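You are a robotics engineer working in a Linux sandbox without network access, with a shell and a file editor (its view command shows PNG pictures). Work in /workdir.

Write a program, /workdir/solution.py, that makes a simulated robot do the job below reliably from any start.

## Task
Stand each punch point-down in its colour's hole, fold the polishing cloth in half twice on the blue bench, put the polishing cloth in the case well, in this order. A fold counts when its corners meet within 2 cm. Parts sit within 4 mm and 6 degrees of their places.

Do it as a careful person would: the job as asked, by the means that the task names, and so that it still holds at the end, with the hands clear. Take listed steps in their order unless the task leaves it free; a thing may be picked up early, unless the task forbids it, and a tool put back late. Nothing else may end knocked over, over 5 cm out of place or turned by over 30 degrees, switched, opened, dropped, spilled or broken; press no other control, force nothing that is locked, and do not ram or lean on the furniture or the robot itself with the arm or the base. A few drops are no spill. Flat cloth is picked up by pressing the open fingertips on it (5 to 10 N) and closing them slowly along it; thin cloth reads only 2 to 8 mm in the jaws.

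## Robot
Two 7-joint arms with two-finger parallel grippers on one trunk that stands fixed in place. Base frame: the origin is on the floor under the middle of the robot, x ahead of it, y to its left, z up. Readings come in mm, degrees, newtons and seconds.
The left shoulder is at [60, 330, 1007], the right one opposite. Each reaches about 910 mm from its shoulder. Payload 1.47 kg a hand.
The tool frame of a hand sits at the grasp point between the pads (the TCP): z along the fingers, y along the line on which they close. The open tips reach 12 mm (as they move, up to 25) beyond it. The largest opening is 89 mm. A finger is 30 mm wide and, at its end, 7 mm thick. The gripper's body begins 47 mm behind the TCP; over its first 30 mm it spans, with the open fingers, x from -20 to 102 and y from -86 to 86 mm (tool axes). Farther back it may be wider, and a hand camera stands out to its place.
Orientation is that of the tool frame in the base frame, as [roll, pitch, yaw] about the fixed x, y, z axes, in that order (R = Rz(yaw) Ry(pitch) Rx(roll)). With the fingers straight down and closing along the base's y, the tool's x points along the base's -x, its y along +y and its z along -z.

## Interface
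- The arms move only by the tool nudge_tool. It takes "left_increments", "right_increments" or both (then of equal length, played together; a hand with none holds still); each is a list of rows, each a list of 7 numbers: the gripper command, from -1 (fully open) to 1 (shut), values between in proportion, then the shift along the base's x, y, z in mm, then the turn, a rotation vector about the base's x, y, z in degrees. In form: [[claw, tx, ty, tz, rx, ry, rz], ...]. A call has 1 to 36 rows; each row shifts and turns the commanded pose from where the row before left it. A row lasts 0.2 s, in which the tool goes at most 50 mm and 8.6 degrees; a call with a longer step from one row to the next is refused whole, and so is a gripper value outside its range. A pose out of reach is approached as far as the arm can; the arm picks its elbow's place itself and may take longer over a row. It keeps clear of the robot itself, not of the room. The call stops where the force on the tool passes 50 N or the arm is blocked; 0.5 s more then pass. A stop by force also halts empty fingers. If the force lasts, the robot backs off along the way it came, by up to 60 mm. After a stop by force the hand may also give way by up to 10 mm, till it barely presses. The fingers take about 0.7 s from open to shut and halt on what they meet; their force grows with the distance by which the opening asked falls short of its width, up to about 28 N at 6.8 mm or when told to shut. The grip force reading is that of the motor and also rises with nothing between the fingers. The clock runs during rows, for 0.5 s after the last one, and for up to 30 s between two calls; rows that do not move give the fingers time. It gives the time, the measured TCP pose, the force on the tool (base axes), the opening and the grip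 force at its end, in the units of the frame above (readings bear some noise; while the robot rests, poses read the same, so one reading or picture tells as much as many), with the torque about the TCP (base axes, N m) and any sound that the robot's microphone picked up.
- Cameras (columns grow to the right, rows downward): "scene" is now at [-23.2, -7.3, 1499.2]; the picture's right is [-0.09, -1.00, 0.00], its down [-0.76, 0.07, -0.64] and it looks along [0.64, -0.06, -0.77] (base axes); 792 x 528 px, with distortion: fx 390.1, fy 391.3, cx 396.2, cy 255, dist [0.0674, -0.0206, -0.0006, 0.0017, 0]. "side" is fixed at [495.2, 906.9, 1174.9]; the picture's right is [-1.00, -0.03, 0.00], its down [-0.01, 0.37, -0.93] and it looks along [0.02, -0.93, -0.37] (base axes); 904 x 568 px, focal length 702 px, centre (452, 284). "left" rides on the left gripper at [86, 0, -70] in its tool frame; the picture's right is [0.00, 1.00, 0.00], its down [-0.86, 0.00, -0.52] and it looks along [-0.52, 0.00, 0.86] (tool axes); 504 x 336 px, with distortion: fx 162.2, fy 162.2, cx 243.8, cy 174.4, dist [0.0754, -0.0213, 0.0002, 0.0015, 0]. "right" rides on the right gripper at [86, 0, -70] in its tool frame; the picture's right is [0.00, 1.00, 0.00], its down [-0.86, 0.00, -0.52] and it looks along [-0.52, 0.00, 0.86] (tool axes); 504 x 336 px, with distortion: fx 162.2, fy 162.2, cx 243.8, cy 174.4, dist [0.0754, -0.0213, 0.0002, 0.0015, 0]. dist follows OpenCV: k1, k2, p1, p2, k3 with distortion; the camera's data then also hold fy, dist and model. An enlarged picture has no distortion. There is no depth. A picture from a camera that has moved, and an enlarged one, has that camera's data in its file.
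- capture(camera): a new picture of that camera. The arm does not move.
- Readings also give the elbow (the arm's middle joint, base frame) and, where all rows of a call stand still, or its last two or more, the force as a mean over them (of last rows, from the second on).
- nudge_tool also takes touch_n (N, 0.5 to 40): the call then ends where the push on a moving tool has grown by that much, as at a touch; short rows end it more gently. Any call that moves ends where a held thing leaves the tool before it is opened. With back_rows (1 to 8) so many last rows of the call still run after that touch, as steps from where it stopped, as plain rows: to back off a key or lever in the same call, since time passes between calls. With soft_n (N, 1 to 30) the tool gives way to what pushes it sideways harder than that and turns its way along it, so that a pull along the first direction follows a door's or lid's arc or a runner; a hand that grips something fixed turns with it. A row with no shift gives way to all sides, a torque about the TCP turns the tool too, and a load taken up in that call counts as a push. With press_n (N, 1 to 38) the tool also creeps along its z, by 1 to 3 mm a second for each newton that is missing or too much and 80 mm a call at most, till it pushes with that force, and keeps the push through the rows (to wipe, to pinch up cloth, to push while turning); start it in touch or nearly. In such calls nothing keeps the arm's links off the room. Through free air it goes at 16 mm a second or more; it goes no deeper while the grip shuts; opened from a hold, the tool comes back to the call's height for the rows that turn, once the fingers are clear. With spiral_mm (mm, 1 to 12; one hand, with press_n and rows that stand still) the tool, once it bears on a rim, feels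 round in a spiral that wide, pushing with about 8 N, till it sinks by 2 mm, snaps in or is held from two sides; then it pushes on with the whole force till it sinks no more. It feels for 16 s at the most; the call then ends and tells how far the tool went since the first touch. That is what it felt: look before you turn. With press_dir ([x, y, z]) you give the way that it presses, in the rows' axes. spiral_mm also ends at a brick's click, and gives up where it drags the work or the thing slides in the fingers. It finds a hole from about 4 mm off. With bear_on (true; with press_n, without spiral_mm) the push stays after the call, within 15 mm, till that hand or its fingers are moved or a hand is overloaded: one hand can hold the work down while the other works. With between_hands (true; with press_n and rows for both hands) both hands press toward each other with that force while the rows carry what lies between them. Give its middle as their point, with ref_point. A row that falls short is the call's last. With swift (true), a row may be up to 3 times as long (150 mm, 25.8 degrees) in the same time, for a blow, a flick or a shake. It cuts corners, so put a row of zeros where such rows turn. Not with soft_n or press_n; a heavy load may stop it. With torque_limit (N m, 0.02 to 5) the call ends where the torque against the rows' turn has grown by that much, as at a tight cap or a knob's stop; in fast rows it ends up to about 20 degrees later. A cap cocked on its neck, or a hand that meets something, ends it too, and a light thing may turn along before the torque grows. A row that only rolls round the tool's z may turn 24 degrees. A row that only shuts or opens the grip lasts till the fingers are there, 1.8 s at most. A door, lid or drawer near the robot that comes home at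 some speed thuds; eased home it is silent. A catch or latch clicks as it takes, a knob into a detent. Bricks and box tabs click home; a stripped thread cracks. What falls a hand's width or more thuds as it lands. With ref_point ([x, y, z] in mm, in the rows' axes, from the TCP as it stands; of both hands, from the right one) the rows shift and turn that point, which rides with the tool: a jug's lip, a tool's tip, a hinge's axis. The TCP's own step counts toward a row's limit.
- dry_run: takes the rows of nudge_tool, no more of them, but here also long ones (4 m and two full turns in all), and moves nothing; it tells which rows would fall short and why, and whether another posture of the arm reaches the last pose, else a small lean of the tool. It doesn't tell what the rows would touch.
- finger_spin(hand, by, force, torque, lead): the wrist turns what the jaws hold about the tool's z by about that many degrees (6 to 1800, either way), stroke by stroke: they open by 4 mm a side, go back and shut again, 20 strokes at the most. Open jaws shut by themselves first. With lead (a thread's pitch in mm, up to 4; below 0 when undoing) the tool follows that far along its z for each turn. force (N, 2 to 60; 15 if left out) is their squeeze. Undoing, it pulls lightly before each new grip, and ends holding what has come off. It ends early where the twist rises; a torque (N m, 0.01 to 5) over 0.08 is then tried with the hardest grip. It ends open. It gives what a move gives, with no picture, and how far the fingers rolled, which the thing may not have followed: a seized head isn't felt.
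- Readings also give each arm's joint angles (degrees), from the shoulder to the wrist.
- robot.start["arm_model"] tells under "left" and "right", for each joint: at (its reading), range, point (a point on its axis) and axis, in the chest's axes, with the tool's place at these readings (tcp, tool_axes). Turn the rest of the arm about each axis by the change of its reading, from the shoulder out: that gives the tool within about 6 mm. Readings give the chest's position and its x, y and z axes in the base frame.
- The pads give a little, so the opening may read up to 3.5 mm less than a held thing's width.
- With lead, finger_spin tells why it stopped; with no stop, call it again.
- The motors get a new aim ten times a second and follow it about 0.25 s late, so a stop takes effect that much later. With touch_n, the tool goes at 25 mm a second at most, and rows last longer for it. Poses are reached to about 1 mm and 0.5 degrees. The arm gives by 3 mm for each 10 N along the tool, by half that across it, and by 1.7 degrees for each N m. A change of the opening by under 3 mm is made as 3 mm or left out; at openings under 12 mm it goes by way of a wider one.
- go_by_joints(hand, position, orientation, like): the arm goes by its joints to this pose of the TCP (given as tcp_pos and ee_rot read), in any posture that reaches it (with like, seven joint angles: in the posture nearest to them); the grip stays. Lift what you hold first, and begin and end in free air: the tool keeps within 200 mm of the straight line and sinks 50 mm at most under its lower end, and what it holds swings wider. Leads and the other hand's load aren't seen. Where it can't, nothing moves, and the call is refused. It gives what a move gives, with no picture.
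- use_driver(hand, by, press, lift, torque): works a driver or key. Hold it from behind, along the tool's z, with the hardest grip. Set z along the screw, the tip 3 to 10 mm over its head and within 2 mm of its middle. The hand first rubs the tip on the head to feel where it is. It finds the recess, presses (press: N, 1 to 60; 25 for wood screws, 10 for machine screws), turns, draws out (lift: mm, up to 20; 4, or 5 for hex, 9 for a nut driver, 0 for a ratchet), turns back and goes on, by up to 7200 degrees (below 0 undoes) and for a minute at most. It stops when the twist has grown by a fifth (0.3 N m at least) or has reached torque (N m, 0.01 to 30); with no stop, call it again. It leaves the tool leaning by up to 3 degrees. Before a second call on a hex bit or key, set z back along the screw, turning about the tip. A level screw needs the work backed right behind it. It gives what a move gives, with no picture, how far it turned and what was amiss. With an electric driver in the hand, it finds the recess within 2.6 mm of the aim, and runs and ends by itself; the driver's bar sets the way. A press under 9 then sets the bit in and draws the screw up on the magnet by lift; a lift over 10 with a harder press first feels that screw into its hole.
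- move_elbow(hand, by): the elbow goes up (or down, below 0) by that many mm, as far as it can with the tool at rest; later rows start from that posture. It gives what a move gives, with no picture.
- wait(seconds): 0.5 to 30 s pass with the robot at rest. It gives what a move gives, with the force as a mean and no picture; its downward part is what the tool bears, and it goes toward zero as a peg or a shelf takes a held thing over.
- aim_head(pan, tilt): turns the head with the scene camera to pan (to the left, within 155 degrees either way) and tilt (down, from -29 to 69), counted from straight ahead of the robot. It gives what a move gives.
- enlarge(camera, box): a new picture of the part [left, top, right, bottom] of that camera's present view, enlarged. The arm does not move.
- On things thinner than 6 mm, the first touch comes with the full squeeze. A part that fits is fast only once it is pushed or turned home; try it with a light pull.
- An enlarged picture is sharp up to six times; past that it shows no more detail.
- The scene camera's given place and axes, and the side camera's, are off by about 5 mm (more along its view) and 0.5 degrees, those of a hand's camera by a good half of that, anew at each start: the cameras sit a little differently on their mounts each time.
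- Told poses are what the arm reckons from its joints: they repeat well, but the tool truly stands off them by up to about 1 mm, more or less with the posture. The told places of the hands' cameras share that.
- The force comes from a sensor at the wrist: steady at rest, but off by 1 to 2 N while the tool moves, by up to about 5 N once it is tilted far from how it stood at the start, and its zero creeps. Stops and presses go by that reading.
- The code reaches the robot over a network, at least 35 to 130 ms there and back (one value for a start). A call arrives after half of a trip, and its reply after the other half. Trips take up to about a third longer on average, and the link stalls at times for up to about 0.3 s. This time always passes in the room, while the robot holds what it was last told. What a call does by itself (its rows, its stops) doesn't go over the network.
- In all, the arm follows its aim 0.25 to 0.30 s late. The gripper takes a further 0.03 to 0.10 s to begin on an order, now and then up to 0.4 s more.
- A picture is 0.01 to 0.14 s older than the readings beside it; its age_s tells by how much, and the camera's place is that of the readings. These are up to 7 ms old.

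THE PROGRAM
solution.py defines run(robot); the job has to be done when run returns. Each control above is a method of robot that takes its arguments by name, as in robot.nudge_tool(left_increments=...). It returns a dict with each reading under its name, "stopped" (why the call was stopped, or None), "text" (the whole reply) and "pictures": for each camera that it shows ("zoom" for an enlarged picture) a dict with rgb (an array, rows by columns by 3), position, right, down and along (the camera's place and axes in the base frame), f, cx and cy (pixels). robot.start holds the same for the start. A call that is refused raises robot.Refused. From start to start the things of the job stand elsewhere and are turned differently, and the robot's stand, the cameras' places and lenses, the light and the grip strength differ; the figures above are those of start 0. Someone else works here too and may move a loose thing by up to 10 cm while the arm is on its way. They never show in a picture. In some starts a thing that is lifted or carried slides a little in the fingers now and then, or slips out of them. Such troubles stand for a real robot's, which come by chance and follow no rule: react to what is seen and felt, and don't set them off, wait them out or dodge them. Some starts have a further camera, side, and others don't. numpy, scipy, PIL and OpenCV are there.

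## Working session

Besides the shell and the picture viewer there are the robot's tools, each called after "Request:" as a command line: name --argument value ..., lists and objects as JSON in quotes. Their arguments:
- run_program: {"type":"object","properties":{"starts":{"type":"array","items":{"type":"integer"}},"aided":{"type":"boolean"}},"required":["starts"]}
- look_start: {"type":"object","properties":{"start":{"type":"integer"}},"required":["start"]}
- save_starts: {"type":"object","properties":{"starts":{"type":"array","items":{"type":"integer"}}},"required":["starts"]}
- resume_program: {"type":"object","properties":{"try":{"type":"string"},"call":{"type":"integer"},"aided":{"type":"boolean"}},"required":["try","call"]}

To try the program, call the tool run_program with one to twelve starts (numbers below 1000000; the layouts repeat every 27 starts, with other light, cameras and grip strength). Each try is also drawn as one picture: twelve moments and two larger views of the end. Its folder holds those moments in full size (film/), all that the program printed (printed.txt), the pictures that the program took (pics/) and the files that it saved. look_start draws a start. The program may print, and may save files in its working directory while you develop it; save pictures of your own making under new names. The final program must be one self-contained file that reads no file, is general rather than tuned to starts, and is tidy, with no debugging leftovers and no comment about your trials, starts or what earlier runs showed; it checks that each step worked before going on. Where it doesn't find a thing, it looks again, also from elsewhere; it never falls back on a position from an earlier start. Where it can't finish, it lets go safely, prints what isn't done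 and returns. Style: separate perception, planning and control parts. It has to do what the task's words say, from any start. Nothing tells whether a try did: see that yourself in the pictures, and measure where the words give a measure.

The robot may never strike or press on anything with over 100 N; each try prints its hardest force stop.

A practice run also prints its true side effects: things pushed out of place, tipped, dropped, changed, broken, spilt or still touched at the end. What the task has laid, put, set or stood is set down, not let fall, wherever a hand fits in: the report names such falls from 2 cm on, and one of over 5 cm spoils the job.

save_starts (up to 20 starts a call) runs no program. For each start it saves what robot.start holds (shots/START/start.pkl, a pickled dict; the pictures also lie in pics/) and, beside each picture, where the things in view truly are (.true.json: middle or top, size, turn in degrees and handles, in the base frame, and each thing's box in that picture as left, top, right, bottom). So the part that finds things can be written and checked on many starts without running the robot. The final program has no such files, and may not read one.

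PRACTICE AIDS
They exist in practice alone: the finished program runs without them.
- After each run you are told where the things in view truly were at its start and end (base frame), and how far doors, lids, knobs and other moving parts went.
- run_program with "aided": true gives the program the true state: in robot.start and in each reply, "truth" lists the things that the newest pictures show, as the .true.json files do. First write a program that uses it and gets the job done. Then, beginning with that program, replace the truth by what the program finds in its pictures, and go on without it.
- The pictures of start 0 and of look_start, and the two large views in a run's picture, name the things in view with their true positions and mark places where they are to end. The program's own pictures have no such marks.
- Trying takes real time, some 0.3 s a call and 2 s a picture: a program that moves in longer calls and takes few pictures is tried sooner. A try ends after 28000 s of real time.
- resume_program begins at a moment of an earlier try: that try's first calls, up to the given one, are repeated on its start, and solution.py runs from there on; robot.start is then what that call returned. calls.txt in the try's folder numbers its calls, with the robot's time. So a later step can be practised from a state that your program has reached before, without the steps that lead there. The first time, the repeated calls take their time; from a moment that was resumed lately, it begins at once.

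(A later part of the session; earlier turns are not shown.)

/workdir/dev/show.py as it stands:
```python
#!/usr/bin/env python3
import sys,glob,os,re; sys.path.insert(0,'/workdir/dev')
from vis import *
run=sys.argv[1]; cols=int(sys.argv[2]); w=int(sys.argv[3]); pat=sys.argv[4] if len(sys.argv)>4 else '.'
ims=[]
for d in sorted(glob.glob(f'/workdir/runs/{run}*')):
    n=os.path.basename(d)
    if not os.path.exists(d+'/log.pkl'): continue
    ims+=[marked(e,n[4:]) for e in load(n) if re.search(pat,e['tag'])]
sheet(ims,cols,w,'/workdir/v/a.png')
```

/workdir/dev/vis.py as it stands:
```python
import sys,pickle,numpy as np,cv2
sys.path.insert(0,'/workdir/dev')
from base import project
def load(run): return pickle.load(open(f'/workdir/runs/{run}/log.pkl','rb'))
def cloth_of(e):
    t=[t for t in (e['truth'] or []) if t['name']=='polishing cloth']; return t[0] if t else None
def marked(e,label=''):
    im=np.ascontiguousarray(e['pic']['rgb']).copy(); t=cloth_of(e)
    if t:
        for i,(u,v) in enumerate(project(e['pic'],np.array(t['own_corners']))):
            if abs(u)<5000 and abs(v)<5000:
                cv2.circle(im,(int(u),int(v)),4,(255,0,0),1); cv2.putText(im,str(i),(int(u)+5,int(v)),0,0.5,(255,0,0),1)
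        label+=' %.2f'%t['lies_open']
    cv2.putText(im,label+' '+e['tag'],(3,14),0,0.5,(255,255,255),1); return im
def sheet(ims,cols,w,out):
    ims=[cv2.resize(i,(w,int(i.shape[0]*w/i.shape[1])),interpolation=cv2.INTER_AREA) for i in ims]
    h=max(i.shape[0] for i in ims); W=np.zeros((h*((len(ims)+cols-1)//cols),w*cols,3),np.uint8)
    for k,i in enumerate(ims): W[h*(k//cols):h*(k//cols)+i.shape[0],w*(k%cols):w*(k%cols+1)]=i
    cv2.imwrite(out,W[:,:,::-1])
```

Request:
run_program --starts '[2,7,16]' --aided true

```text
start 2: the program ran to its end; ended at 68 s after 38 calls; force stops 0; side effects: none; picture: runs/010_start2/film.png
truly, at the start (base frame, mm): gift case middle [633.0, -26.0, 771.0], turned 60.0 degrees; white grip punch middle [584.0, -312.0, 802.0], turned -90.0 degrees; yellow grip punch middle [460.0, -311.0, 804.0], turned -90.0 degrees; orange grip punch middle [646.0, -312.0, 806.0], turned -90.0 degrees; red grip punch middle [522.0, -312.0, 808.0], turned -90.0 degrees; pink grip punch middle [677.0, -312.0, 810.0], turned -90.0 degrees; purple grip punch middle [429.0, -311.0, 812.0], turned -90.0 degrees; blue grip punch middle [553.0, -312.0, 814.0], turned -90.0 degrees; green grip punch middle [615.0, -312.0, 816.0], turned -90.0 degrees; black grip punch middle [491.0, -312.0, 818.0], turned -90.0 degrees; polishing cloth middle [595.0, 313.0, 755.0], its own corners [[589.0, 382.0, 743.0], [674.0, 358.0, 743.0], [694.0, 243.0, 741.0], [455.0, 275.0, 741.0]], 39% lying open; blue bench top [755.0, 100.0, 740.0], turned -90.0 degrees; case well top [649.0, -36.0, 746.0], turned 60.0 degrees
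truly, at the end (base frame, mm): gift case middle [633.0, -26.0, 771.0], turned 60.0 degrees; white grip punch middle [584.0, -312.0, 802.0], turned -90.0 degrees; yellow grip punch middle [460.0, -311.0, 804.0], turned -90.0 degrees; orange grip punch middle [646.0, -312.0, 806.0], turned -90.0 degrees; red grip punch middle [522.0, -312.0, 808.0], turned -90.0 degrees; pink grip punch middle [677.0, -312.0, 810.0], turned -90.0 degrees; purple grip punch middle [429.0, -311.0, 812.0], turned -90.0 degrees; blue grip punch middle [553.0, -312.0, 814.0], turned -90.0 degrees; green grip punch middle [615.0, -312.0, 816.0], turned -90.0 degrees; black grip punch middle [491.0, -312.0, 818.0], turned -90.0 degrees; polishing cloth middle [483.0, 427.0, 749.0], its own corners [[573.0, 507.0, 743.0], [478.0, 487.0, 745.0], [481.0, 269.0, 748.0], [516.0, 293.0, 742.0]], 41% lying open; blue bench top [755.0, 100.0, 740.0], turned -90.0 degrees; case well top [649.0, -36.0, 746.0], turned 60.0 degrees; tempering block middle [553.0, -312.0, 771.0], turned 0.0 degrees
start 8.6 (33) [[589.0, 382.0, 743.0], [674.0, 358.0, 743.0], [694.0, 243.0, 741.0], [455.0, 275.0, 741.0]] 0.39 789.0
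pinched 15.0 (91) left [639.6, 378.6, 769.8] F [-0.7, 0.7, 6.6] w 6.0 7.8
drag1 21.6 (157) [[632.0, 630.0, 741.0], [692.0, 607.0, 741.0], [720.0, 396.0, 741.0], [476.0, 495.0, 741.0]] 0.49 792.0
corner [720. 396. 741.] inward 150 87
pinched 28.2 (207) left [686.1, 417.7, 766.7] F [0.1, 0.5, 6.4] w 2.7 24.9
drag2 35.4 (274) [[625.0, 532.0, 741.0], [654.0, 392.0, 741.0], [411.0, 249.0, 749.0], [392.0, 486.0, 741.0]] 0.6 780.0
hem 30.475848062580813 282.0673678396705 66.0 165.0
pinched 41.6 (309) left [615.4, 403.4, 770.2] F [-1.3, 0.4, 9.0] w 6.9 18.2
pinched 52.4 (344) right [430.1, 290.4, 765.7] F [0.2, -1.7, 8.3] w 2.7 25.1
SHORT right [ 512.  270. 1060.] [ 509.5  268.3 1053.8] [35.7, 42.1, 32.3, 56.8, -25.9, 60.7, -51.2]
 55.1 (381) left [577.5, 457.4, 1056.1] F [-0.3, -0.3, 0.0] w 2.7 7.5
 55.1 (381) right [509.5, 268.3, 1053.8] F [0.3, 1.0, 0.4] w 2.7 24.8
 56.6 (400) left [676.1, 428.5, 1040.0] F [0.0, 0.1, 0.0] w 2.7 7.0
 56.6 (400) right [606.4, 236.1, 1039.9] F [0.4, 1.0, 0.9] w 2.7 24.8
[[713.0, 425.0, 842.0], [675.0, 408.0, 946.0], [626.0, 208.0, 1028.0], [579.0, 258.0, 817.0]]
 59.3 (435) left [501.9, 492.2, 874.8] F [-0.2, -0.3, 0.3] w 2.7 7.7
 59.3 (435) right [431.7, 299.4, 874.7] F [0.0, 0.0, 0.6] w 2.7 24.6
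frame [[231.  51.]
 [185. 110.]
 [-24.  90.]
 [ 11.  35.]] [743. 780. 865. 742.]
 61.4 (460) left [530.8, 482.7, 772.2] F [-0.6, 0.8, 3.1] w 2.7 7.5
 61.4 (460) right [459.6, 289.5, 771.3] F [-0.4, 0.5, 0.1] w 2.7 24.7
fold1 68.2 (509) [[573.0, 507.0, 743.0], [478.0, 487.0, 745.0], [481.0, 269.0, 748.0], [516.0, 293.0, 742.0]] 0.41 786.0
frame [[243.  53.]
 [192. 136.]
 [-12.  59.]
 [ 23.  34.]] [743. 745. 748. 742.]

start 7: the program ran to its end; ended at 53 s after 22 calls; force stops 0; side effects: none; picture: runs/010_start7/film.png
truly, at the start (base frame, mm): gift case middle [696.0, 9.0, 771.0], turned 66.0 degrees; white grip punch middle [578.0, -247.0, 802.0], turned -80.0 degrees; yellow grip punch middle [456.0, -267.0, 804.0], turned -80.0 degrees; orange grip punch middle [639.0, -236.0, 806.0], turned -80.0 degrees; red grip punch middle [517.0, -257.0, 808.0], turned -80.0 degrees; pink grip punch middle [670.0, -231.0, 810.0], turned -80.0 degrees; purple grip punch middle [425.0, -273.0, 812.0], turned -80.0 degrees; blue grip punch middle [548.0, -252.0, 814.0], turned -80.0 degrees; green grip punch middle [609.0, -241.0, 816.0], turned -80.0 degrees; black grip punch middle [487.0, -262.0, 818.0], turned -80.0 degrees; polishing cloth middle [580.0, 359.0, 758.0], its own corners [[605.0, 430.0, 741.0], [689.0, 337.0, 754.0], [635.0, 257.0, 741.0], [503.0, 365.0, 743.0]], 37% lying open; blue bench top [755.0, 150.0, 740.0], turned -90.0 degrees; case well top [713.0, 1.0, 746.0], turned 66.0 degrees; tempering block middle [548.0, -252.0, 771.0], turned 10.0 degrees
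truly, at the end (base frame, mm): gift case middle [696.0, 9.0, 771.0], turned 66.0 degrees; white grip punch middle [578.0, -247.0, 802.0], turned -80.0 degrees; yellow grip punch middle [456.0, -267.0, 804.0], turned -80.0 degrees; orange grip punch middle [639.0, -236.0, 806.0], turned -80.0 degrees; red grip punch middle [517.0, -257.0, 808.0], turned -80.0 degrees; pink grip punch middle [670.0, -231.0, 810.0], turned -80.0 degrees; purple grip punch middle [425.0, -273.0, 812.0], turned -80.0 degrees; blue grip punch middle [548.0, -252.0, 814.0], turned -80.0 degrees; green grip punch middle [609.0, -241.0, 816.0], turned -80.0 degrees; black grip punch middle [487.0, -262.0, 818.0], turned -80.0 degrees; polishing cloth middle [600.0, 371.0, 745.0], its own corners [[654.0, 486.0, 741.0], [769.0, 268.0, 743.0], [499.0, 197.0, 747.0], [451.0, 416.0, 741.0]], 83% lying open; blue bench top [755.0, 150.0, 740.0], turned -90.0 degrees; case well top [713.0, 1.0, 746.0], turned 66.0 degrees; tempering block middle [548.0, -252.0, 771.0], turned 10.0 degrees
start 8.3 (32) [[605.0, 430.0, 741.0], [689.0, 337.0, 754.0], [635.0, 257.0, 741.0], [503.0, 365.0, 743.0]] 0.37 796.0
pinched 20.2 (130) left [630.1, 423.0, 767.5] F [0.2, 0.6, 7.0] w 8.1 6.1
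drag1 27.1 (205) [[658.0, 620.0, 741.0], [762.0, 547.0, 753.0], [642.0, 347.0, 741.0], [512.0, 492.0, 741.0]] 0.53 787.0
corner [642. 347. 741.] inward 112 90
pinched 33.8 (252) left [627.7, 385.5, 766.3] F [-1.7, -0.2, 7.9] w 2.9 26.4
drag2 41.0 (299) [[594.0, 537.0, 741.0], [684.0, 319.0, 741.0], [408.0, 263.0, 741.0], [430.0, 412.0, 742.0]] 0.65 774.0
corner [684. 319. 741.] inward 144 99
pinched 46.5 (314) left [652.7, 343.0, 766.5] F [0.5, -0.3, 6.7] w 2.3 28.1
drag3 52.5 (323) [[654.0, 486.0, 741.0], [769.0, 268.0, 743.0], [499.0, 197.0, 747.0], [451.0, 416.0, 741.0]] 0.83 770.0

start 16: the program ran to its end; ended at 87 s after 38 calls; force stops 0; side effects: none; picture: runs/010_start16/film.png
truly, at the start (base frame, mm): gift case middle [697.0, -49.0, 771.0], turned -169.0 degrees; white grip punch middle [671.0, -369.0, 802.0], turned -89.0 degrees; yellow grip punch middle [547.0, -372.0, 804.0], turned -89.0 degrees; orange grip punch middle [733.0, -367.0, 806.0], turned -89.0 degrees; red grip punch middle [609.0, -370.0, 808.0], turned -89.0 degrees; pink grip punch middle [764.0, -366.0, 810.0], turned -89.0 degrees; purple grip punch middle [517.0, -372.0, 812.0], turned -89.0 degrees; blue grip punch middle [641.0, -369.0, 814.0], turned -89.0 degrees; green grip punch middle [702.0, -368.0, 816.0], turned -89.0 degrees; black grip punch middle [579.0, -371.0, 818.0], turned -89.0 degrees; polishing cloth middle [531.0, 209.0, 756.0], its own corners [[541.0, 264.0, 741.0], [602.0, 203.0, 773.0], [623.0, 123.0, 741.0], [427.0, 215.0, 741.0]], 37% lying open; blue bench top [805.0, 50.0, 740.0], turned -90.0 degrees; case well top [693.0, -31.0, 746.0], turned -169.0 degrees
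truly, at the end (base frame, mm): gift case middle [697.0, -49.0, 771.0], turned -169.0 degrees; white grip punch middle [671.0, -369.0, 802.0], turned -89.0 degrees; yellow grip punch middle [547.0, -372.0, 804.0], turned -89.0 degrees; orange grip punch middle [733.0, -367.0, 806.0], turned -89.0 degrees; red grip punch middle [609.0, -370.0, 808.0], turned -89.0 degrees; pink grip punch middle [764.0, -366.0, 810.0], turned -89.0 degrees; purple grip punch middle [517.0, -372.0, 812.0], turned -89.0 degrees; blue grip punch middle [641.0, -369.0, 814.0], turned -89.0 degrees; green grip punch middle [702.0, -368.0, 816.0], turned -89.0 degrees; black grip punch middle [579.0, -371.0, 818.0], turned -89.0 degrees; polishing cloth middle [596.0, 382.0, 750.0], its own corners [[723.0, 487.0, 742.0], [649.0, 507.0, 743.0], [571.0, 246.0, 742.0], [575.0, 242.0, 741.0]], 45% lying open; blue bench top [805.0, 50.0, 740.0], turned -90.0 degrees; case well top [693.0, -31.0, 746.0], turned -169.0 degrees; tempering block middle [641.0, -369.0, 771.0], turned 1.0 degrees
start 9.1 (38) [[541.0, 264.0, 741.0], [602.0, 203.0, 773.0], [623.0, 123.0, 741.0], [427.0, 215.0, 741.0]] 0.37 783.0
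pinched 20.3 (152) left [576.3, 269.6, 770.3] F [0.1, -1.0, 6.4] w 7.0 10.1
SHORT left [ 648.  543. 1070.] [ 644.4  541.8 1061.8] [-34.4, 13.8, 14.1, 90.9, 4.0, 56.9, -22.7]
drag1 28.3 (234) [[701.0, 634.0, 741.0], [788.0, 581.0, 780.0], [689.0, 356.0, 741.0], [545.0, 588.0, 741.0]] 0.62 780.0
corner [689. 356. 741.] inward 111 87
pinched 35.5 (288) left [677.2, 395.2, 767.3] F [-1.2, -0.5, 8.2] w 2.3 22.6
drag2 43.1 (311) [[667.0, 534.0, 741.0], [741.0, 335.0, 743.0], [467.0, 251.0, 745.0], [458.0, 541.0, 741.0]] 0.78 772.0
hem 17.04393393631568 286.59378918601845 66.0 156.0
pinched 54.2 (329) left [709.0, 362.0, 767.1] F [-0.9, -0.8, 7.3] w 2.7 20.2
pinched 68.3 (429) right [475.7, 296.0, 769.1] F [-0.4, -0.4, 7.1] w 2.3 18.6
SHORT left [ 639.  484. 1047.] [ 637.4  483.7 1041. ] [-31.2, 27.2, 23.6, 70.4, -10.7, 84.8, 61.2]
SHORT right [ 562.  270. 1047.] [ 560.9  269.2 1039.9] [34.5, 45.9, 30.1, 55.2, -27.5, 52.6, -8.5]
 71.2 (465) left [637.4, 483.7, 1041.0] F [0.0, 0.0, -0.6] w 2.7 20.2
 71.2 (465) right [560.9, 269.2, 1039.9] F [-0.2, -0.5, 0.4] w 2.3 19.0
 73.3 (487) left [735.5, 455.3, 1028.4] F [-0.1, -0.1, 0.0] w 2.3 20.0
 73.3 (487) right [654.6, 236.9, 1027.8] F [0.0, -0.4, 0.0] w 2.3 18.8
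[[783.0, 447.0, 772.0], [757.0, 476.0, 988.0], [674.0, 220.0, 990.0], [669.0, 238.0, 793.0]]
 76.6 (528) left [561.9, 516.5, 861.9] F [-0.2, -0.1, -0.1] w 2.3 19.4
 76.6 (528) right [481.7, 299.5, 862.4] F [-0.1, -0.2, 0.1] w 2.3 19.0
frame [[259. -66.]
 [255. 104.]
 [-21.  99.]
 [-19. -22.]] [745. 820. 829. 741.]
 79.7 (569) left [670.4, 477.2, 770.7] F [0.4, -0.2, 0.9] w 2.7 20.1
 79.7 (569) right [592.6, 259.6, 772.6] F [-0.7, -0.6, 3.8] w 2.3 18.7
fold1 87.1 (628) [[723.0, 487.0, 742.0], [649.0, 507.0, 743.0], [571.0, 246.0, 742.0], [575.0, 242.0, 741.0]] 0.45 787.0
frame [[259. -47.]
 [252.  29.]
 [-20.  13.]
 [-22.   8.]] [742. 743. 742. 741.]
```

```bash
cd /workdir; dev/show.py 010 5 400
```

```text
(no output)
```

View /workdir/v/a.png

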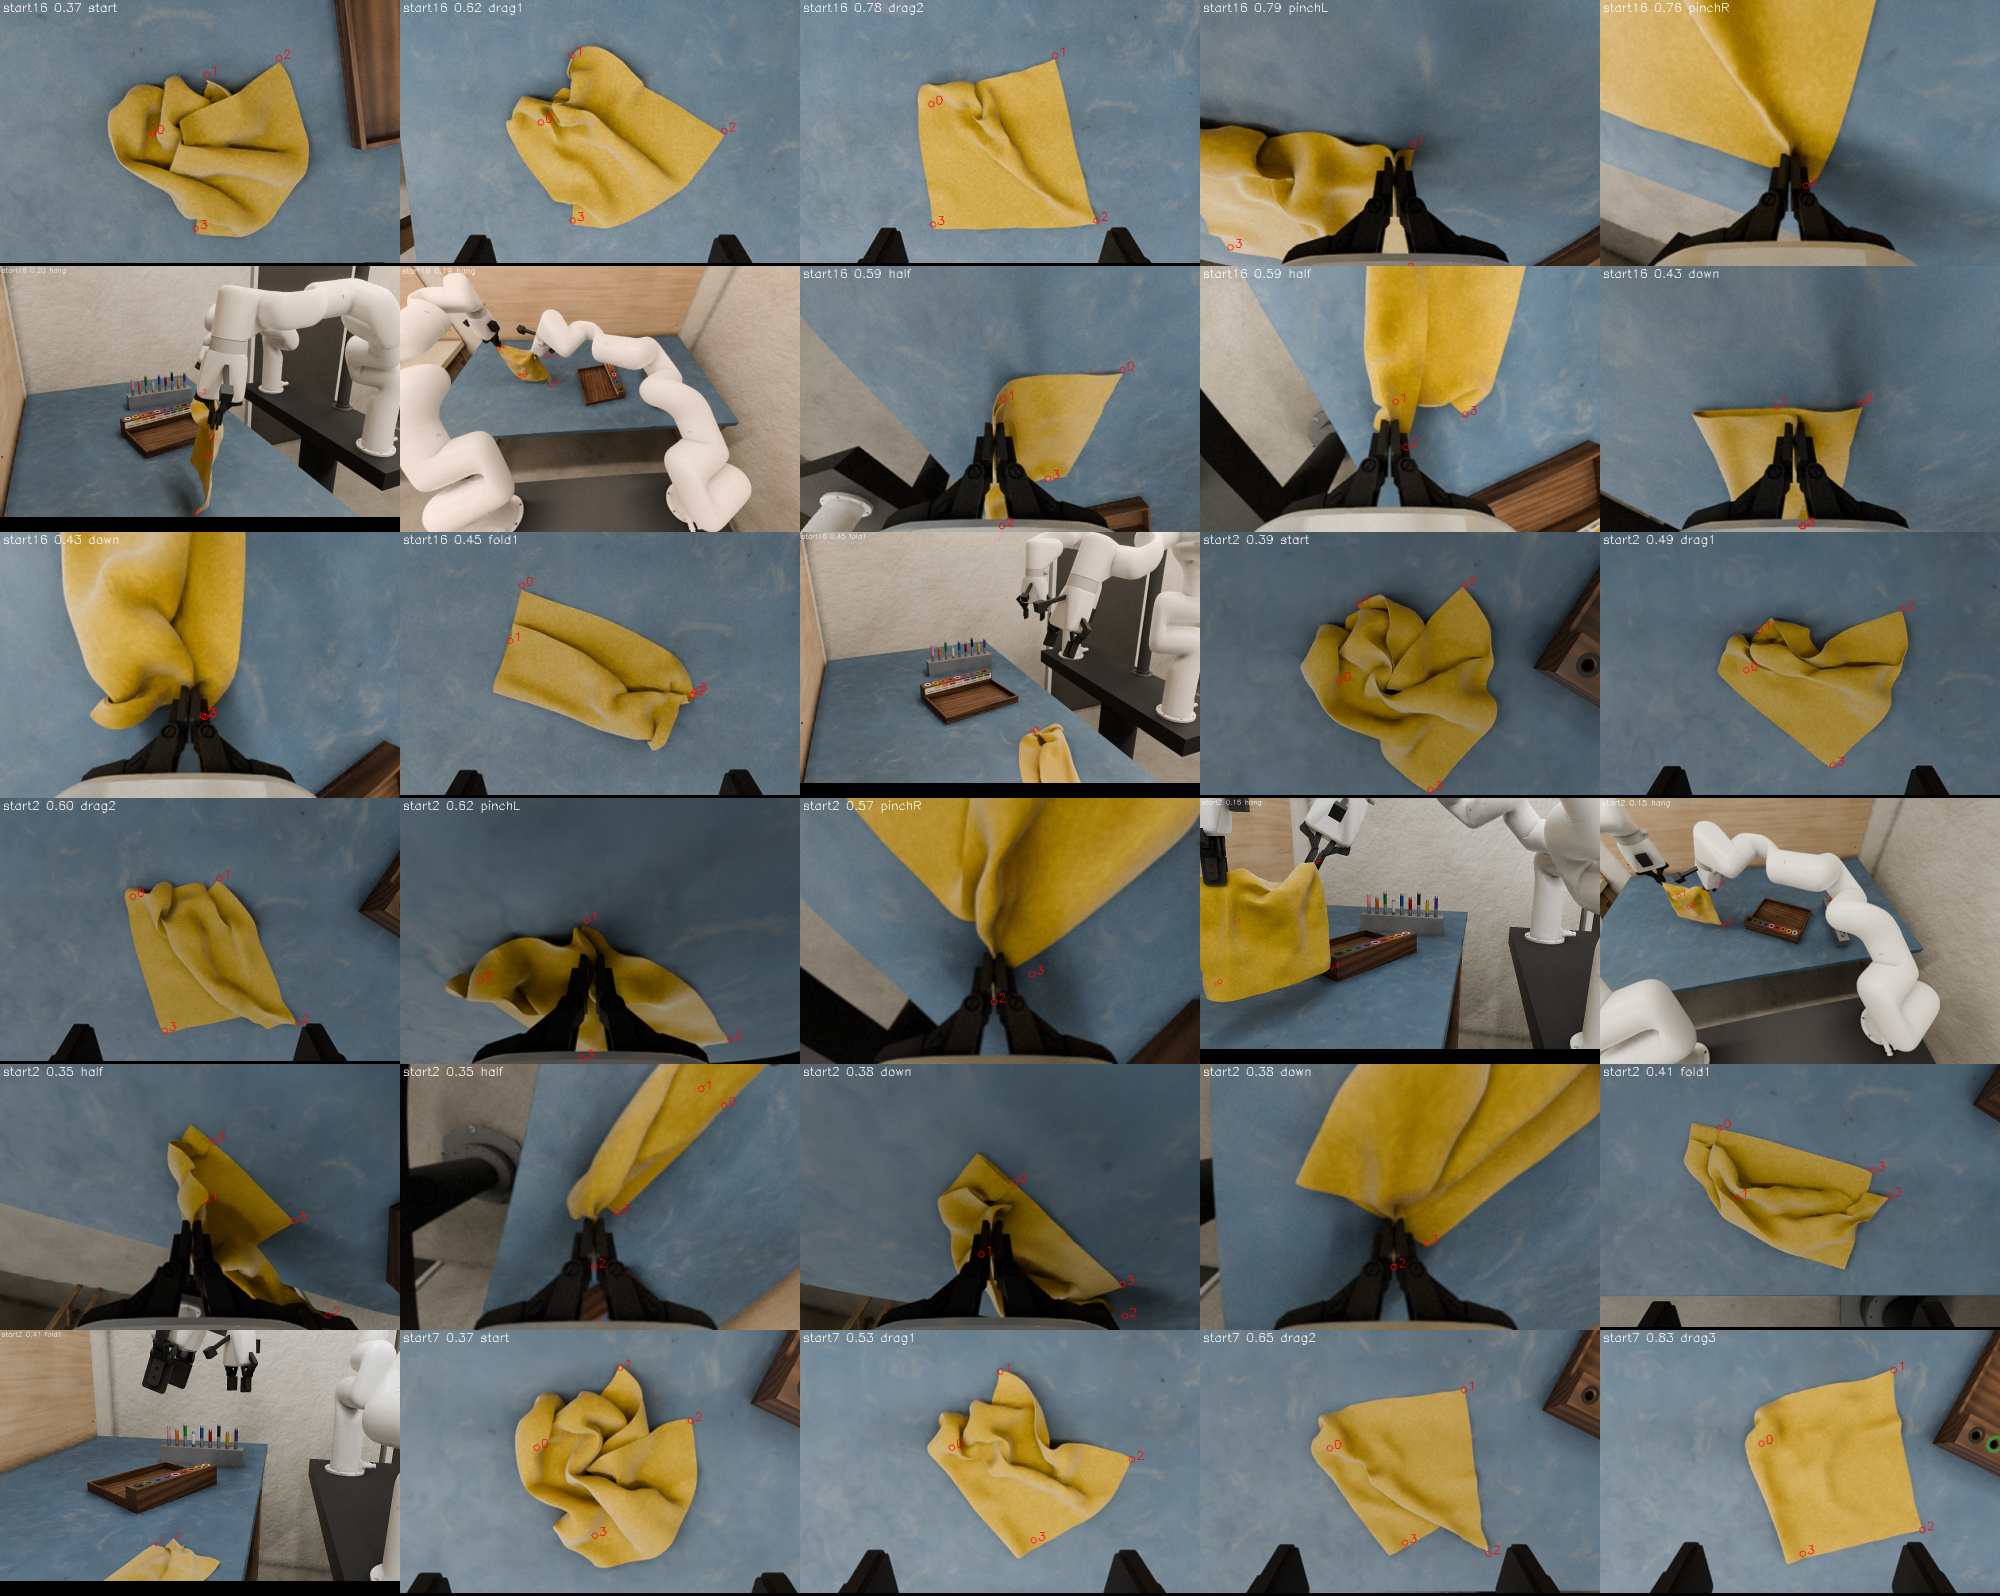

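```bash
cd /workdir; ls; ls runs; cat dev/base.py; cat dev/cl.py; cat dev/e7.py; cat dev/vis.py dev/show.py dev/m.py
```

```text
dev
pics
runs
shots
solution.py
start0
v
003_start5
004_start5
005_start1
005_start4
005_start9
006_start0
006_start10
006_start16
006_start2
006_start20
006_start26
006_start7
006_start8
007_start16
007_start26
007_start7
008_start2
008_start25
008_start7
009_start25
010_start16
010_start2
010_start7
import numpy as np, cv2, time, pickle, json
from scipy.spatial.transform import Rotation as Rot
SH={'left':np.array([60,330,1007.]),'right':np.array([60,-330,1007.])}
def Rz(a): return Rot.from_euler('z',a,degrees=True).as_matrix()
def rot_of(rpy): return Rot.from_euler('xyz', rpy, degrees=True).as_matrix()
def down(yaw=0.0, tilt=0.0, roll=0.0):
    """yaw: heading of tool x (camera side); tilt>0: fingers lean toward that heading; roll>0 lean toward heading+90"""
    return Rz(yaw)@Rot.from_euler('x',roll,degrees=True).as_matrix()@Rot.from_euler('y',-tilt,degrees=True).as_matrix()@np.diag([1.,-1,-1])
def project(cam,P):
    P=np.atleast_2d(P)-cam['position']
    z=P@cam['along']; x=P@cam['right']/z; y=P@cam['down']/z
    if cam.get('dist') is not None:
        k1,k2,p1,p2,k3=cam['dist']; r=x*x+y*y; g=1+k1*r+k2*r*r+k3*r**3
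        x,y=x*g+2*p1*x*y+p2*(r+2*x*x), y*g+p1*(r+2*y*y)+2*p2*x*y
    return np.stack([cam['f']*x+cam['cx'],cam.get('fy',cam['f'])*y+cam['cy']],-1)
def gcmd(w): return float(np.clip(1-2*w/89.0,-1,1))
def wrap(a): return (a+180)%360-180
def azim(h,p): return np.degrees(np.arctan2(p[1]-SH[h][1],p[0]-SH[h][0]))
def heading(R):
    return np.degrees(np.arctan2(R[0,1],-R[1,1]))
class Bot:
    def __init__(s,robot):
        s.r=robot; s.last=robot.start; s.grip={h:(gcmd(robot.start[h+'_gripper_width']) if robot.start[h+'_gripper_width']>11 else 1.0) for h in SH}
        s.t0=time.time(); s.log=[]
    def pos(s,h): return np.array(s.last[h+'_tcp_pos'],float)
    def rot(s,h): return rot_of(s.last[h+'_ee_rot'])
    def rows(s,h,way,step=45,n=None):
        """way: list of (p,R)"""
        out=[]; p0,R0=s.pos(h),s.rot(h)
        for i,(p,R) in enumerate(way):
            p=np.array(p,float); R=R0 if R is None else R
            d=p-p0; y0=heading(R0); y1=heading(R)
            a0,a1=azim(h,p0),azim(h,p)
            dy=(a1+wrap(y1-a1))-(a0+wrap(y0-a0))
            if wrap(y0-a0)>150 and 0: pass
            rest=Rot.from_matrix((Rz(-y1)@R)@(Rz(-y0)@R0).T).as_rotvec()
            k=n[i] if n else int(max(1,np.ceil(np.linalg.norm(d)/step),np.ceil(np.hypot(dy,np.degrees(np.linalg.norm(rest)))/8)))
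            prev=R0
            for j in range(1,k+1):
                Rj=Rz(y0+dy*j/k)@Rot.from_rotvec(rest*j/k).as_matrix()@Rz(-y0)@R0
                out.append([s.grip[h],*map(float,d/k),*map(float,Rot.from_matrix(Rj@prev.T).as_rotvec(degrees=True))]); prev=Rj
            p0,R0=p,R
        return out
    def nudge(s,**k):
        s.last=s.r.nudge_tool(**k); 
        if s.last['stopped'] and 'touch_n' not in k: print('STOPPED',s.last['stopped'])
        return s.last
    def play(s,rows,**k):
        n=max(map(len,rows.values()))
        for h in rows: rows[h]=rows[h]+[[rows[h][-1][0],0,0,0,0,0,0]]*(n-len(rows[h]))
        for i in range(0,n,36):
            s.nudge(**{h+'_increments':rows[h][i:i+36] for h in rows},**k)
            if s.last['stopped']: break
        return s.last
    def path(s,h,way,step=45,w=None,**k):
        if w is not None: s.grip[h]=gcmd(w)
        s.play({h:s.rows(h,way,step)},**k)
        e=np.linalg.norm(s.pos(h)-way[-1][0])
        if e>6 and 'touch_n' not in k: print('SHORT',h,np.round(way[-1][0]),s.pos(h),s.last[h+'_joint angles'])
    def go(s,h,p,R=None,step=45,w=None,**k): return s.path(h,[(p,R)],step,w,**k)
    def both(s,L,R,step=45,**k):
        n=[max(len(s.rows(h,w[:i+1],step))-(len(s.rows(h,w[:i],step))) for h,w in(('left',L),('right',R))) for i in range(len(L))]
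        s.play({'left':s.rows('left',L,n=n),'right':s.rows('right',R,n=n)},**k)
        for h,w in(('left',L),('right',R)):
            if np.linalg.norm(s.pos(h)-w[-1][0])>6 and 'touch_n' not in k: print('SHORT',h,np.round(w[-1][0]),s.pos(h),s.last[h+'_joint angles'])
    def hold(s,h,w,n=1,**k):
        s.grip[h]=gcmd(w); return s.nudge(**{h+'_increments':[[s.grip[h],0,0,0,0,0,0]]*n},**k)
    def keep(s,r,c,tag):
        s.shot=r; p=r['pictures'][c]; s.log.append(dict(tag=tag,cam=c,pic=p,truth=r.get('truth'),state={k:v for k,v in s.last.items() if k not in('pictures','truth','text','arm_model')})); return p
    def cap(s,c,tag=''): return s.keep(s.r.capture(camera=c),c,tag)
    def zoom(s,c,box,tag=''): return s.keep(s.r.enlarge(camera=c,box=[int(b) for b in box]),'zoom',tag or c)
    def view(s,c):
        """camera model now"""
        cam=dict(s.r.start['pictures'][c]) if c in s.r.start.get('pictures',{}) else dict(s.cams[c])
        if c in SH:
            R0=rot_of(s.r.start[c+'_ee_rot']); p0=np.array(s.r.start[c+'_tcp_pos']); M=s.rot(c)@R0.T
            cam['position']=s.pos(c)+M@(cam['position']-p0)
            for k in('right','down','along'): cam[k]=M@cam[k]
        return cam
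    def zoom_on(s,c,P,tag=''):
        cam=s.view(c); uv=project(cam,P); H,W=cam['rgb'].shape[:2]
        lo,hi=uv.min(0),uv.max(0); mid=(lo+hi)/2; hw=min(max((hi-lo)[0]/2,(hi-lo)[1]/2*1.5),W/2); hh=hw/1.5
        mid=np.clip(mid,[hw,hh],[W-hw,H-hh]); return s.zoom(c,[mid[0]-hw,mid[1]-hh,mid[0]+hw,mid[1]+hh],tag or c)
    def show(s,h,tag=''):
        L=s.last; print(tag,L['time_s'],'(%d)'%(time.time()-s.t0),h,L[h+'_tcp_pos'],'F',L[h+'_contact_force'],'w',L[h+'_gripper_width'],L[h+'_finger_force'])
    def save(s): pickle.dump(s.log,open('log.pkl','wb'))
def truth(rep): return {t['name']:t for t in rep['truth']}
def ring(c,r,z): return np.array([[c[0]+r*np.cos(a),c[1]+r*np.sin(a),z] for a in np.arange(8)*np.pi/4])
READY={'left':([450,450,1100],0),'right':([450,-400,1100],0)}
def ready(b):
    for h,sg in(('left',1),('right',1)):
        p,y=READY[h]; R=down(y)
        b.last=b.r.go_by_joints(hand=h,position=p,orientation=[float(a) for a in Rot.from_matrix(R).as_euler('xyz',degrees=True)],like=[0,-10,0,100,0,90,0])
Z=740.0; L=280.0
def unit(a): return np.array([np.cos(np.radians(a)),np.sin(np.radians(a))])
def ang(v): return float(np.degrees(np.arctan2(v[1],v[0])))
def rectify(pic,c,half,z=Z+1,res=1.0):
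    n=int(2*half/res); g=(np.arange(n)-n/2+.5)*res
    X,Y=np.meshgrid(c[0]+g,c[1]+g,indexing='ij'); P=np.stack([X.ravel(),Y.ravel(),np.full(n*n,z)],1)
    uv=project(pic,P).reshape(n,n,2).astype(np.float32)
    return cv2.remap(pic['rgb'],uv[...,0],uv[...,1],cv2.INTER_LINEAR)
def yellow(im):
    f=im.astype(np.float32); r,g,bl=f[...,0],f[...,1],f[...,2]
    return ((g-bl)>0.22*g+4)&(g>0.62*r)
def cloth_truth(b):
    t=[t for t in b.shot['truth'] if t['name']=='polishing cloth']
    return t[0] if t else None
def top(b,c,tag,r=220,h=330):
    b.path('left',[([*b.pos('left')[:2],max(b.pos('left')[2],Z+110)],None),([c[0]-20,c[1],Z+h],down(0,20))],w=89,step=48)
    p=b.zoom_on('left',ring(c,r,Z),tag); t=cloth_truth(b)
    print(tag,b.last['time_s'],'(%d)'%(time.time()-b.t0),t['own_corners'],t['lies_open'],t['top_z']); b.save(); return p,t
def inward(pic,k,r=30):
    a=np.arange(0,360,3); P=np.array([[*(k[:2]+r*unit(x)),Z+1] for x in a]); uv=np.round(project(pic,P)).astype(int)
    uv=np.clip(uv,0,np.array(pic['rgb'].shape[1::-1])-1); m=yellow(pic['rgb'])[uv[:,1],uv[:,0]]
    return ang(np.sum([unit(x) for x in a[m]],0)),m.sum()*3
def near(a,ref,per=180): return ref+(a-ref+per/2)%per-per/2
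def pinch_rows(w,n=5): return [[gcmd(w*(1-(i+1)/n)),0,0,0,0,0,0] for i in range(n)]+[[1,0,0,0,0,0,0]]
def pinch(b,h,p,yaw,w=30,press=7,hz=27):
    b.path(h,[([p[0],p[1],Z+90],down(yaw)),([p[0],p[1],Z+hz+6],down(yaw)),([p[0],p[1],Z+hz],down(yaw))],w=w,step=48)
    b.hold(h,w,2,press_n=press)
    b.grip[h]=1; b.nudge(**{h+'_increments':pinch_rows(w)},press_n=press); b.show(h,'pinched')
    return b.last[h+'_finger_force']>10
def wrist_dist(h,p,R):
    z=R[:,2]; F=np.array(p)-247*z; v=F-SH[h]; u=v-z*(v@z); return np.linalg.norm(v-76*u/np.linalg.norm(u))
def lean(h,p,yaw,least=0):
    a=azim(h,p); ax=np.array([np.sin(np.radians(a)),-np.cos(np.radians(a)),0])
    for t in range(least,75,1):
        R=Rot.from_rotvec(ax*t,degrees=True).as_matrix()@down(yaw)
        if wrist_dist(h,p,R)<625: break
    return (np.array(p,float),R)
def W(h,xy,z,yaw,least=0): return lean(h,[xy[0],xy[1],Z+z],yaw,least)
def outline(pic,c,half=260):
    m=yellow(rectify(pic,c,half)).astype(np.uint8); m=cv2.morphologyEx(m,cv2.MORPH_OPEN,np.ones((2,2)))
    cs,_=cv2.findContours(m,cv2.RETR_EXTERNAL,cv2.CHAIN_APPROX_NONE); k=max(cs,key=cv2.contourArea)[:,0,::-1].astype(float)
    return k-half+.5+np.array(c[:2])
def pinch(b,h,p,yaw,w=50,press=7,hz=27,n=7):
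    if h=='left': b.path(h,[W(h,p,90,yaw),W(h,p,hz+6,yaw),W(h,p,hz,yaw)],w=w,step=48)
    else: b.path(h,[W(h,p,90,yaw),W(h,p,hz+6,yaw),W(h,p,hz,yaw)],w=w,step=48)
    b.grip[h]=1; b.nudge(**{h+'_increments':[[gcmd(w),0,0,0,0,0,0]]*2+pinch_rows(w,n)},press_n=press); b.show(h,'pinched')
    return b.last[h+'_gripper_width']>1.0
def pinch_corner(b,h,pic,k,w=50,off=42,**kw):
    a,arc=inward(pic,k); yaw=near(a,azim(h,k)); p=k[:2]+unit(a)*off; print('corner',k,'inward',round(a),arc)
    return pinch(b,h,p,yaw,w,**kw),p,yaw,a
def perp(u): return np.array([-u[1],u[0]])
def drag(b,p,goal,y1,y2,w=55):
    b.path('left',[W('left',p,50,y1),W('left',goal,45,y2),W('left',goal,32,y2)],step=35); b.hold('left',w)
def expose(b,T):
    c=T['polishing cloth']; xe=T['blue bench']['top'][0]-405
    pic,t=top(b,c['centre'],'start',150)
    O=outline(pic,c['centre']); mid=O.mean(0); d=unit(55)
    q=O[np.argmax((O-mid)@d-0.6*np.abs((O-mid)@[-d[1],d[0]]))]; p=q-d*25
    pinch(b,'left',p,55,60,hz=27); g=np.array([xe+320,620.])
    drag(b,p,g,55,55,60)
    pic,t=top(b,(mid+g-p),'drag1',200); K=np.array(t['own_corners'])
    ok,p,yaw,a=pinch_corner(b,'left',pic,K[2])
    drag(b,p,[xe+90,290],yaw,yaw+wrap(45-a)*.6)
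    return top(b,[xe+200,420],'drag2',220)
def open_both(b,w):
    b.grip={'left':gcmd(w),'right':gcmd(w)}; b.nudge(left_increments=[[gcmd(w),0,0,0,0,0,0]],right_increments=[[gcmd(w),0,0,0,0,0,0]])
def two_hand(b,T,pic,t,V,iR=2,iL=1):
    xe=T['blue bench']['top'][0]-405; K=np.array(t['own_corners']); A,B=K[iR],K[iL]
    aA,_=inward(pic,A); aB,_=inward(pic,B); phi0=ang((B-A)[:2]); print('hem',phi0,np.linalg.norm(B-A),aA,aB)
    if V==1:
        pr=A[:2]+unit(aA)*42; yr=aA; pl=B[:2]+unit(aB)*42; yl=aB-180; span=205; ur,ul=45,-45; hang=250
    else:
        pr=A[:2]+unit(aA-45)*22+unit(aA+45)*38; yr=aA-45; pl=B[:2]+unit(aB+45)*22+unit(aB-45)*38; yl=aB+45-180; span=232; ur,ul=0,0; hang=237
    okl=pinch(b,'left',pl,yl); b.cap('left','pinchL')
    b.path('right',[W('right',[400,0],250,yr)],w=50)
    okr=pinch(b,'right',pr,yr); b.cap('right','pinchR')
    if not(okl and okr): b.save(); return None
    phi=70; eu=unit(phi); ev=perp(eu); PR=np.array([xe+190,260.])
    def at(v,h,s=span): return W('left',PR+ev*v+eu*s,h+25,phi+ul),W('right',PR+ev*v,h+25,phi+ur)
    def go(L,step=40): b.both([x[0] for x in L],[x[1] for x in L],step=step); b.show('left'); b.show('right')
    m=(pl+pr)/2; u=unit(phi0)
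    go([(W('left',m+u*span*.48+perp(u)*60,170,phi0+ul),W('right',m-u*span*.48+perp(u)*60,170,phi0+ur)),at(30,hang+45,span-5)])
    go([at(-70,hang+25)])
    b.cap('side','hang'); print(cloth_truth(b)['own_corners']); b.cap('scene','hang')
    go([at(-60,hang+5),at(115,hang-140)],30)
    b.cap('left','half'); b.cap('right','half'); Kc=np.array(cloth_truth(b)['own_corners']); print('frame',np.round((Kc[:,:2]-PR)@np.c_[eu,ev]),Kc[:,2])
    far=[i for i in range(4) if i not in(iR,iL)]; vb=np.mean((Kc[far,:2]-PR)@ev)
    go([at(vb+100,70),at(vb+45,14),at(vb+42,6)],25)
    b.cap('left','down'); b.cap('right','down')
    open_both(b,60)
    b.both([W('left',b.pos('left'),110,phi+ul),W('left',b.pos('left'),250,0)],[W('right',b.pos('right'),150,phi+ur),W('right',[400,-100],300,40)])
    c=PR+eu*span/2+ev*(vb+75)
    pic,t=top(b,c,'fold1',190); Kc=np.array(t['own_corners']); print('frame',np.round((Kc[:,:2]-PR)@np.c_[eu,ev]),Kc[:,2]); b.cap('side','fold1')
    return pic,t,eu,ev
def run(robot):
    b=Bot(robot); T=truth(robot.start); ready(b)
    c=T['polishing cloth']; xe=T['blue bench']['top'][0]-405; s={595:2,580:7,531:16}[int(c['centre'][0])]
    pic,t=expose(b,T); K=np.array(t['own_corners'])
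    if s==7:
        ok,p,yaw,a=pinch_corner(b,'left',pic,K[1]); drag(b,p,[xe+380,300],yaw,yaw)
        pic,t=top(b,[xe+250,420],'drag3',230); K=np.array(t['own_corners'])
        for n in range(2):
            O=outline(pic,t['centre']); mid=O.mean(0)
            cand=[i for i in(0,3) if 70<inward(pic,K[i])[1]<110 and np.min(np.linalg.norm(O-K[i,:2],axis=1))<6]
            if not cand: break
            i=cand[n%len(cand)]; ok,p,yaw,a=pinch_corner(b,'left',pic,K[i]); drag(b,p,p-unit(a)*110,yaw,yaw)
            pic,t=top(b,mid,'drag%d'%(4+n),230); K=np.array(t['own_corners'])
        return
    two_hand(b,T,pic,t,1 if s==2 else 3); b.save()
import sys,pickle,numpy as np,cv2
sys.path.insert(0,'/workdir/dev')
from base import project
def load(run): return pickle.load(open(f'/workdir/runs/{run}/log.pkl','rb'))
def cloth_of(e):
    t=[t for t in (e['truth'] or []) if t['name']=='polishing cloth']; return t[0] if t else None
def marked(e,label=''):
    im=np.ascontiguousarray(e['pic']['rgb']).copy(); t=cloth_of(e)
    if t:
        for i,(u,v) in enumerate(project(e['pic'],np.array(t['own_corners']))):
            if abs(u)<5000 and abs(v)<5000:
                cv2.circle(im,(int(u),int(v)),4,(255,0,0),1); cv2.putText(im,str(i),(int(u)+5,int(v)),0,0.5,(255,0,0),1)
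        label+=' %.2f'%t['lies_open']
    cv2.putText(im,label+' '+e['tag'],(3,14),0,0.5,(255,255,255),1); return im
def sheet(ims,cols,w,out):
    ims=[cv2.resize(i,(w,int(i.shape[0]*w/i.shape[1])),interpolation=cv2.INTER_AREA) for i in ims]
    h=max(i.shape[0] for i in ims); W=np.zeros((h*((len(ims)+cols-1)//cols),w*cols,3),np.uint8)
    for k,i in enumerate(ims): W[h*(k//cols):h*(k//cols)+i.shape[0],w*(k%cols):w*(k%cols+1)]=i
    cv2.imwrite(out,W[:,:,::-1])
#!/usr/bin/env python3
import sys,glob,os,re; sys.path.insert(0,'/workdir/dev')
from vis import *
run=sys.argv[1]; cols=int(sys.argv[2]); w=int(sys.argv[3]); pat=sys.argv[4] if len(sys.argv)>4 else '.'
ims=[]
for d in sorted(glob.glob(f'/workdir/runs/{run}*')):
    n=os.path.basename(d)
    if not os.path.exists(d+'/log.pkl'): continue
    ims+=[marked(e,n[4:]) for e in load(n) if re.search(pat,e['tag'])]
sheet(ims,cols,w,'/workdir/v/a.png')
#!/usr/bin/env python3
"""montage: m.py out cols width files..."""
import sys
from PIL import Image, ImageDraw
out,cols,w=sys.argv[1],int(sys.argv[2]),int(sys.argv[3]); fs=sys.argv[4:]
ims=[Image.open(f).convert('RGB') for f in fs]
ims=[i.resize((w,int(i.height*w/i.width)),Image.LANCZOS) for i in ims]
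h=max(i.height for i in ims); rows=(len(ims)+cols-1)//cols
W=Image.new('RGB',(w*cols,h*rows))
for k,(i,f) in enumerate(zip(ims,fs)):
    d=ImageDraw.Draw(i); t='/'.join(f.split('/')[-3:]).replace('/pics','').replace('.png',''); d.rectangle([0,0,6*len(t)+6,12],fill=0); d.text((3,0),t,fill=(255,255,0))
    W.paste(i,(w*(k%cols),h*(k//cols)))
W.save(out)
```

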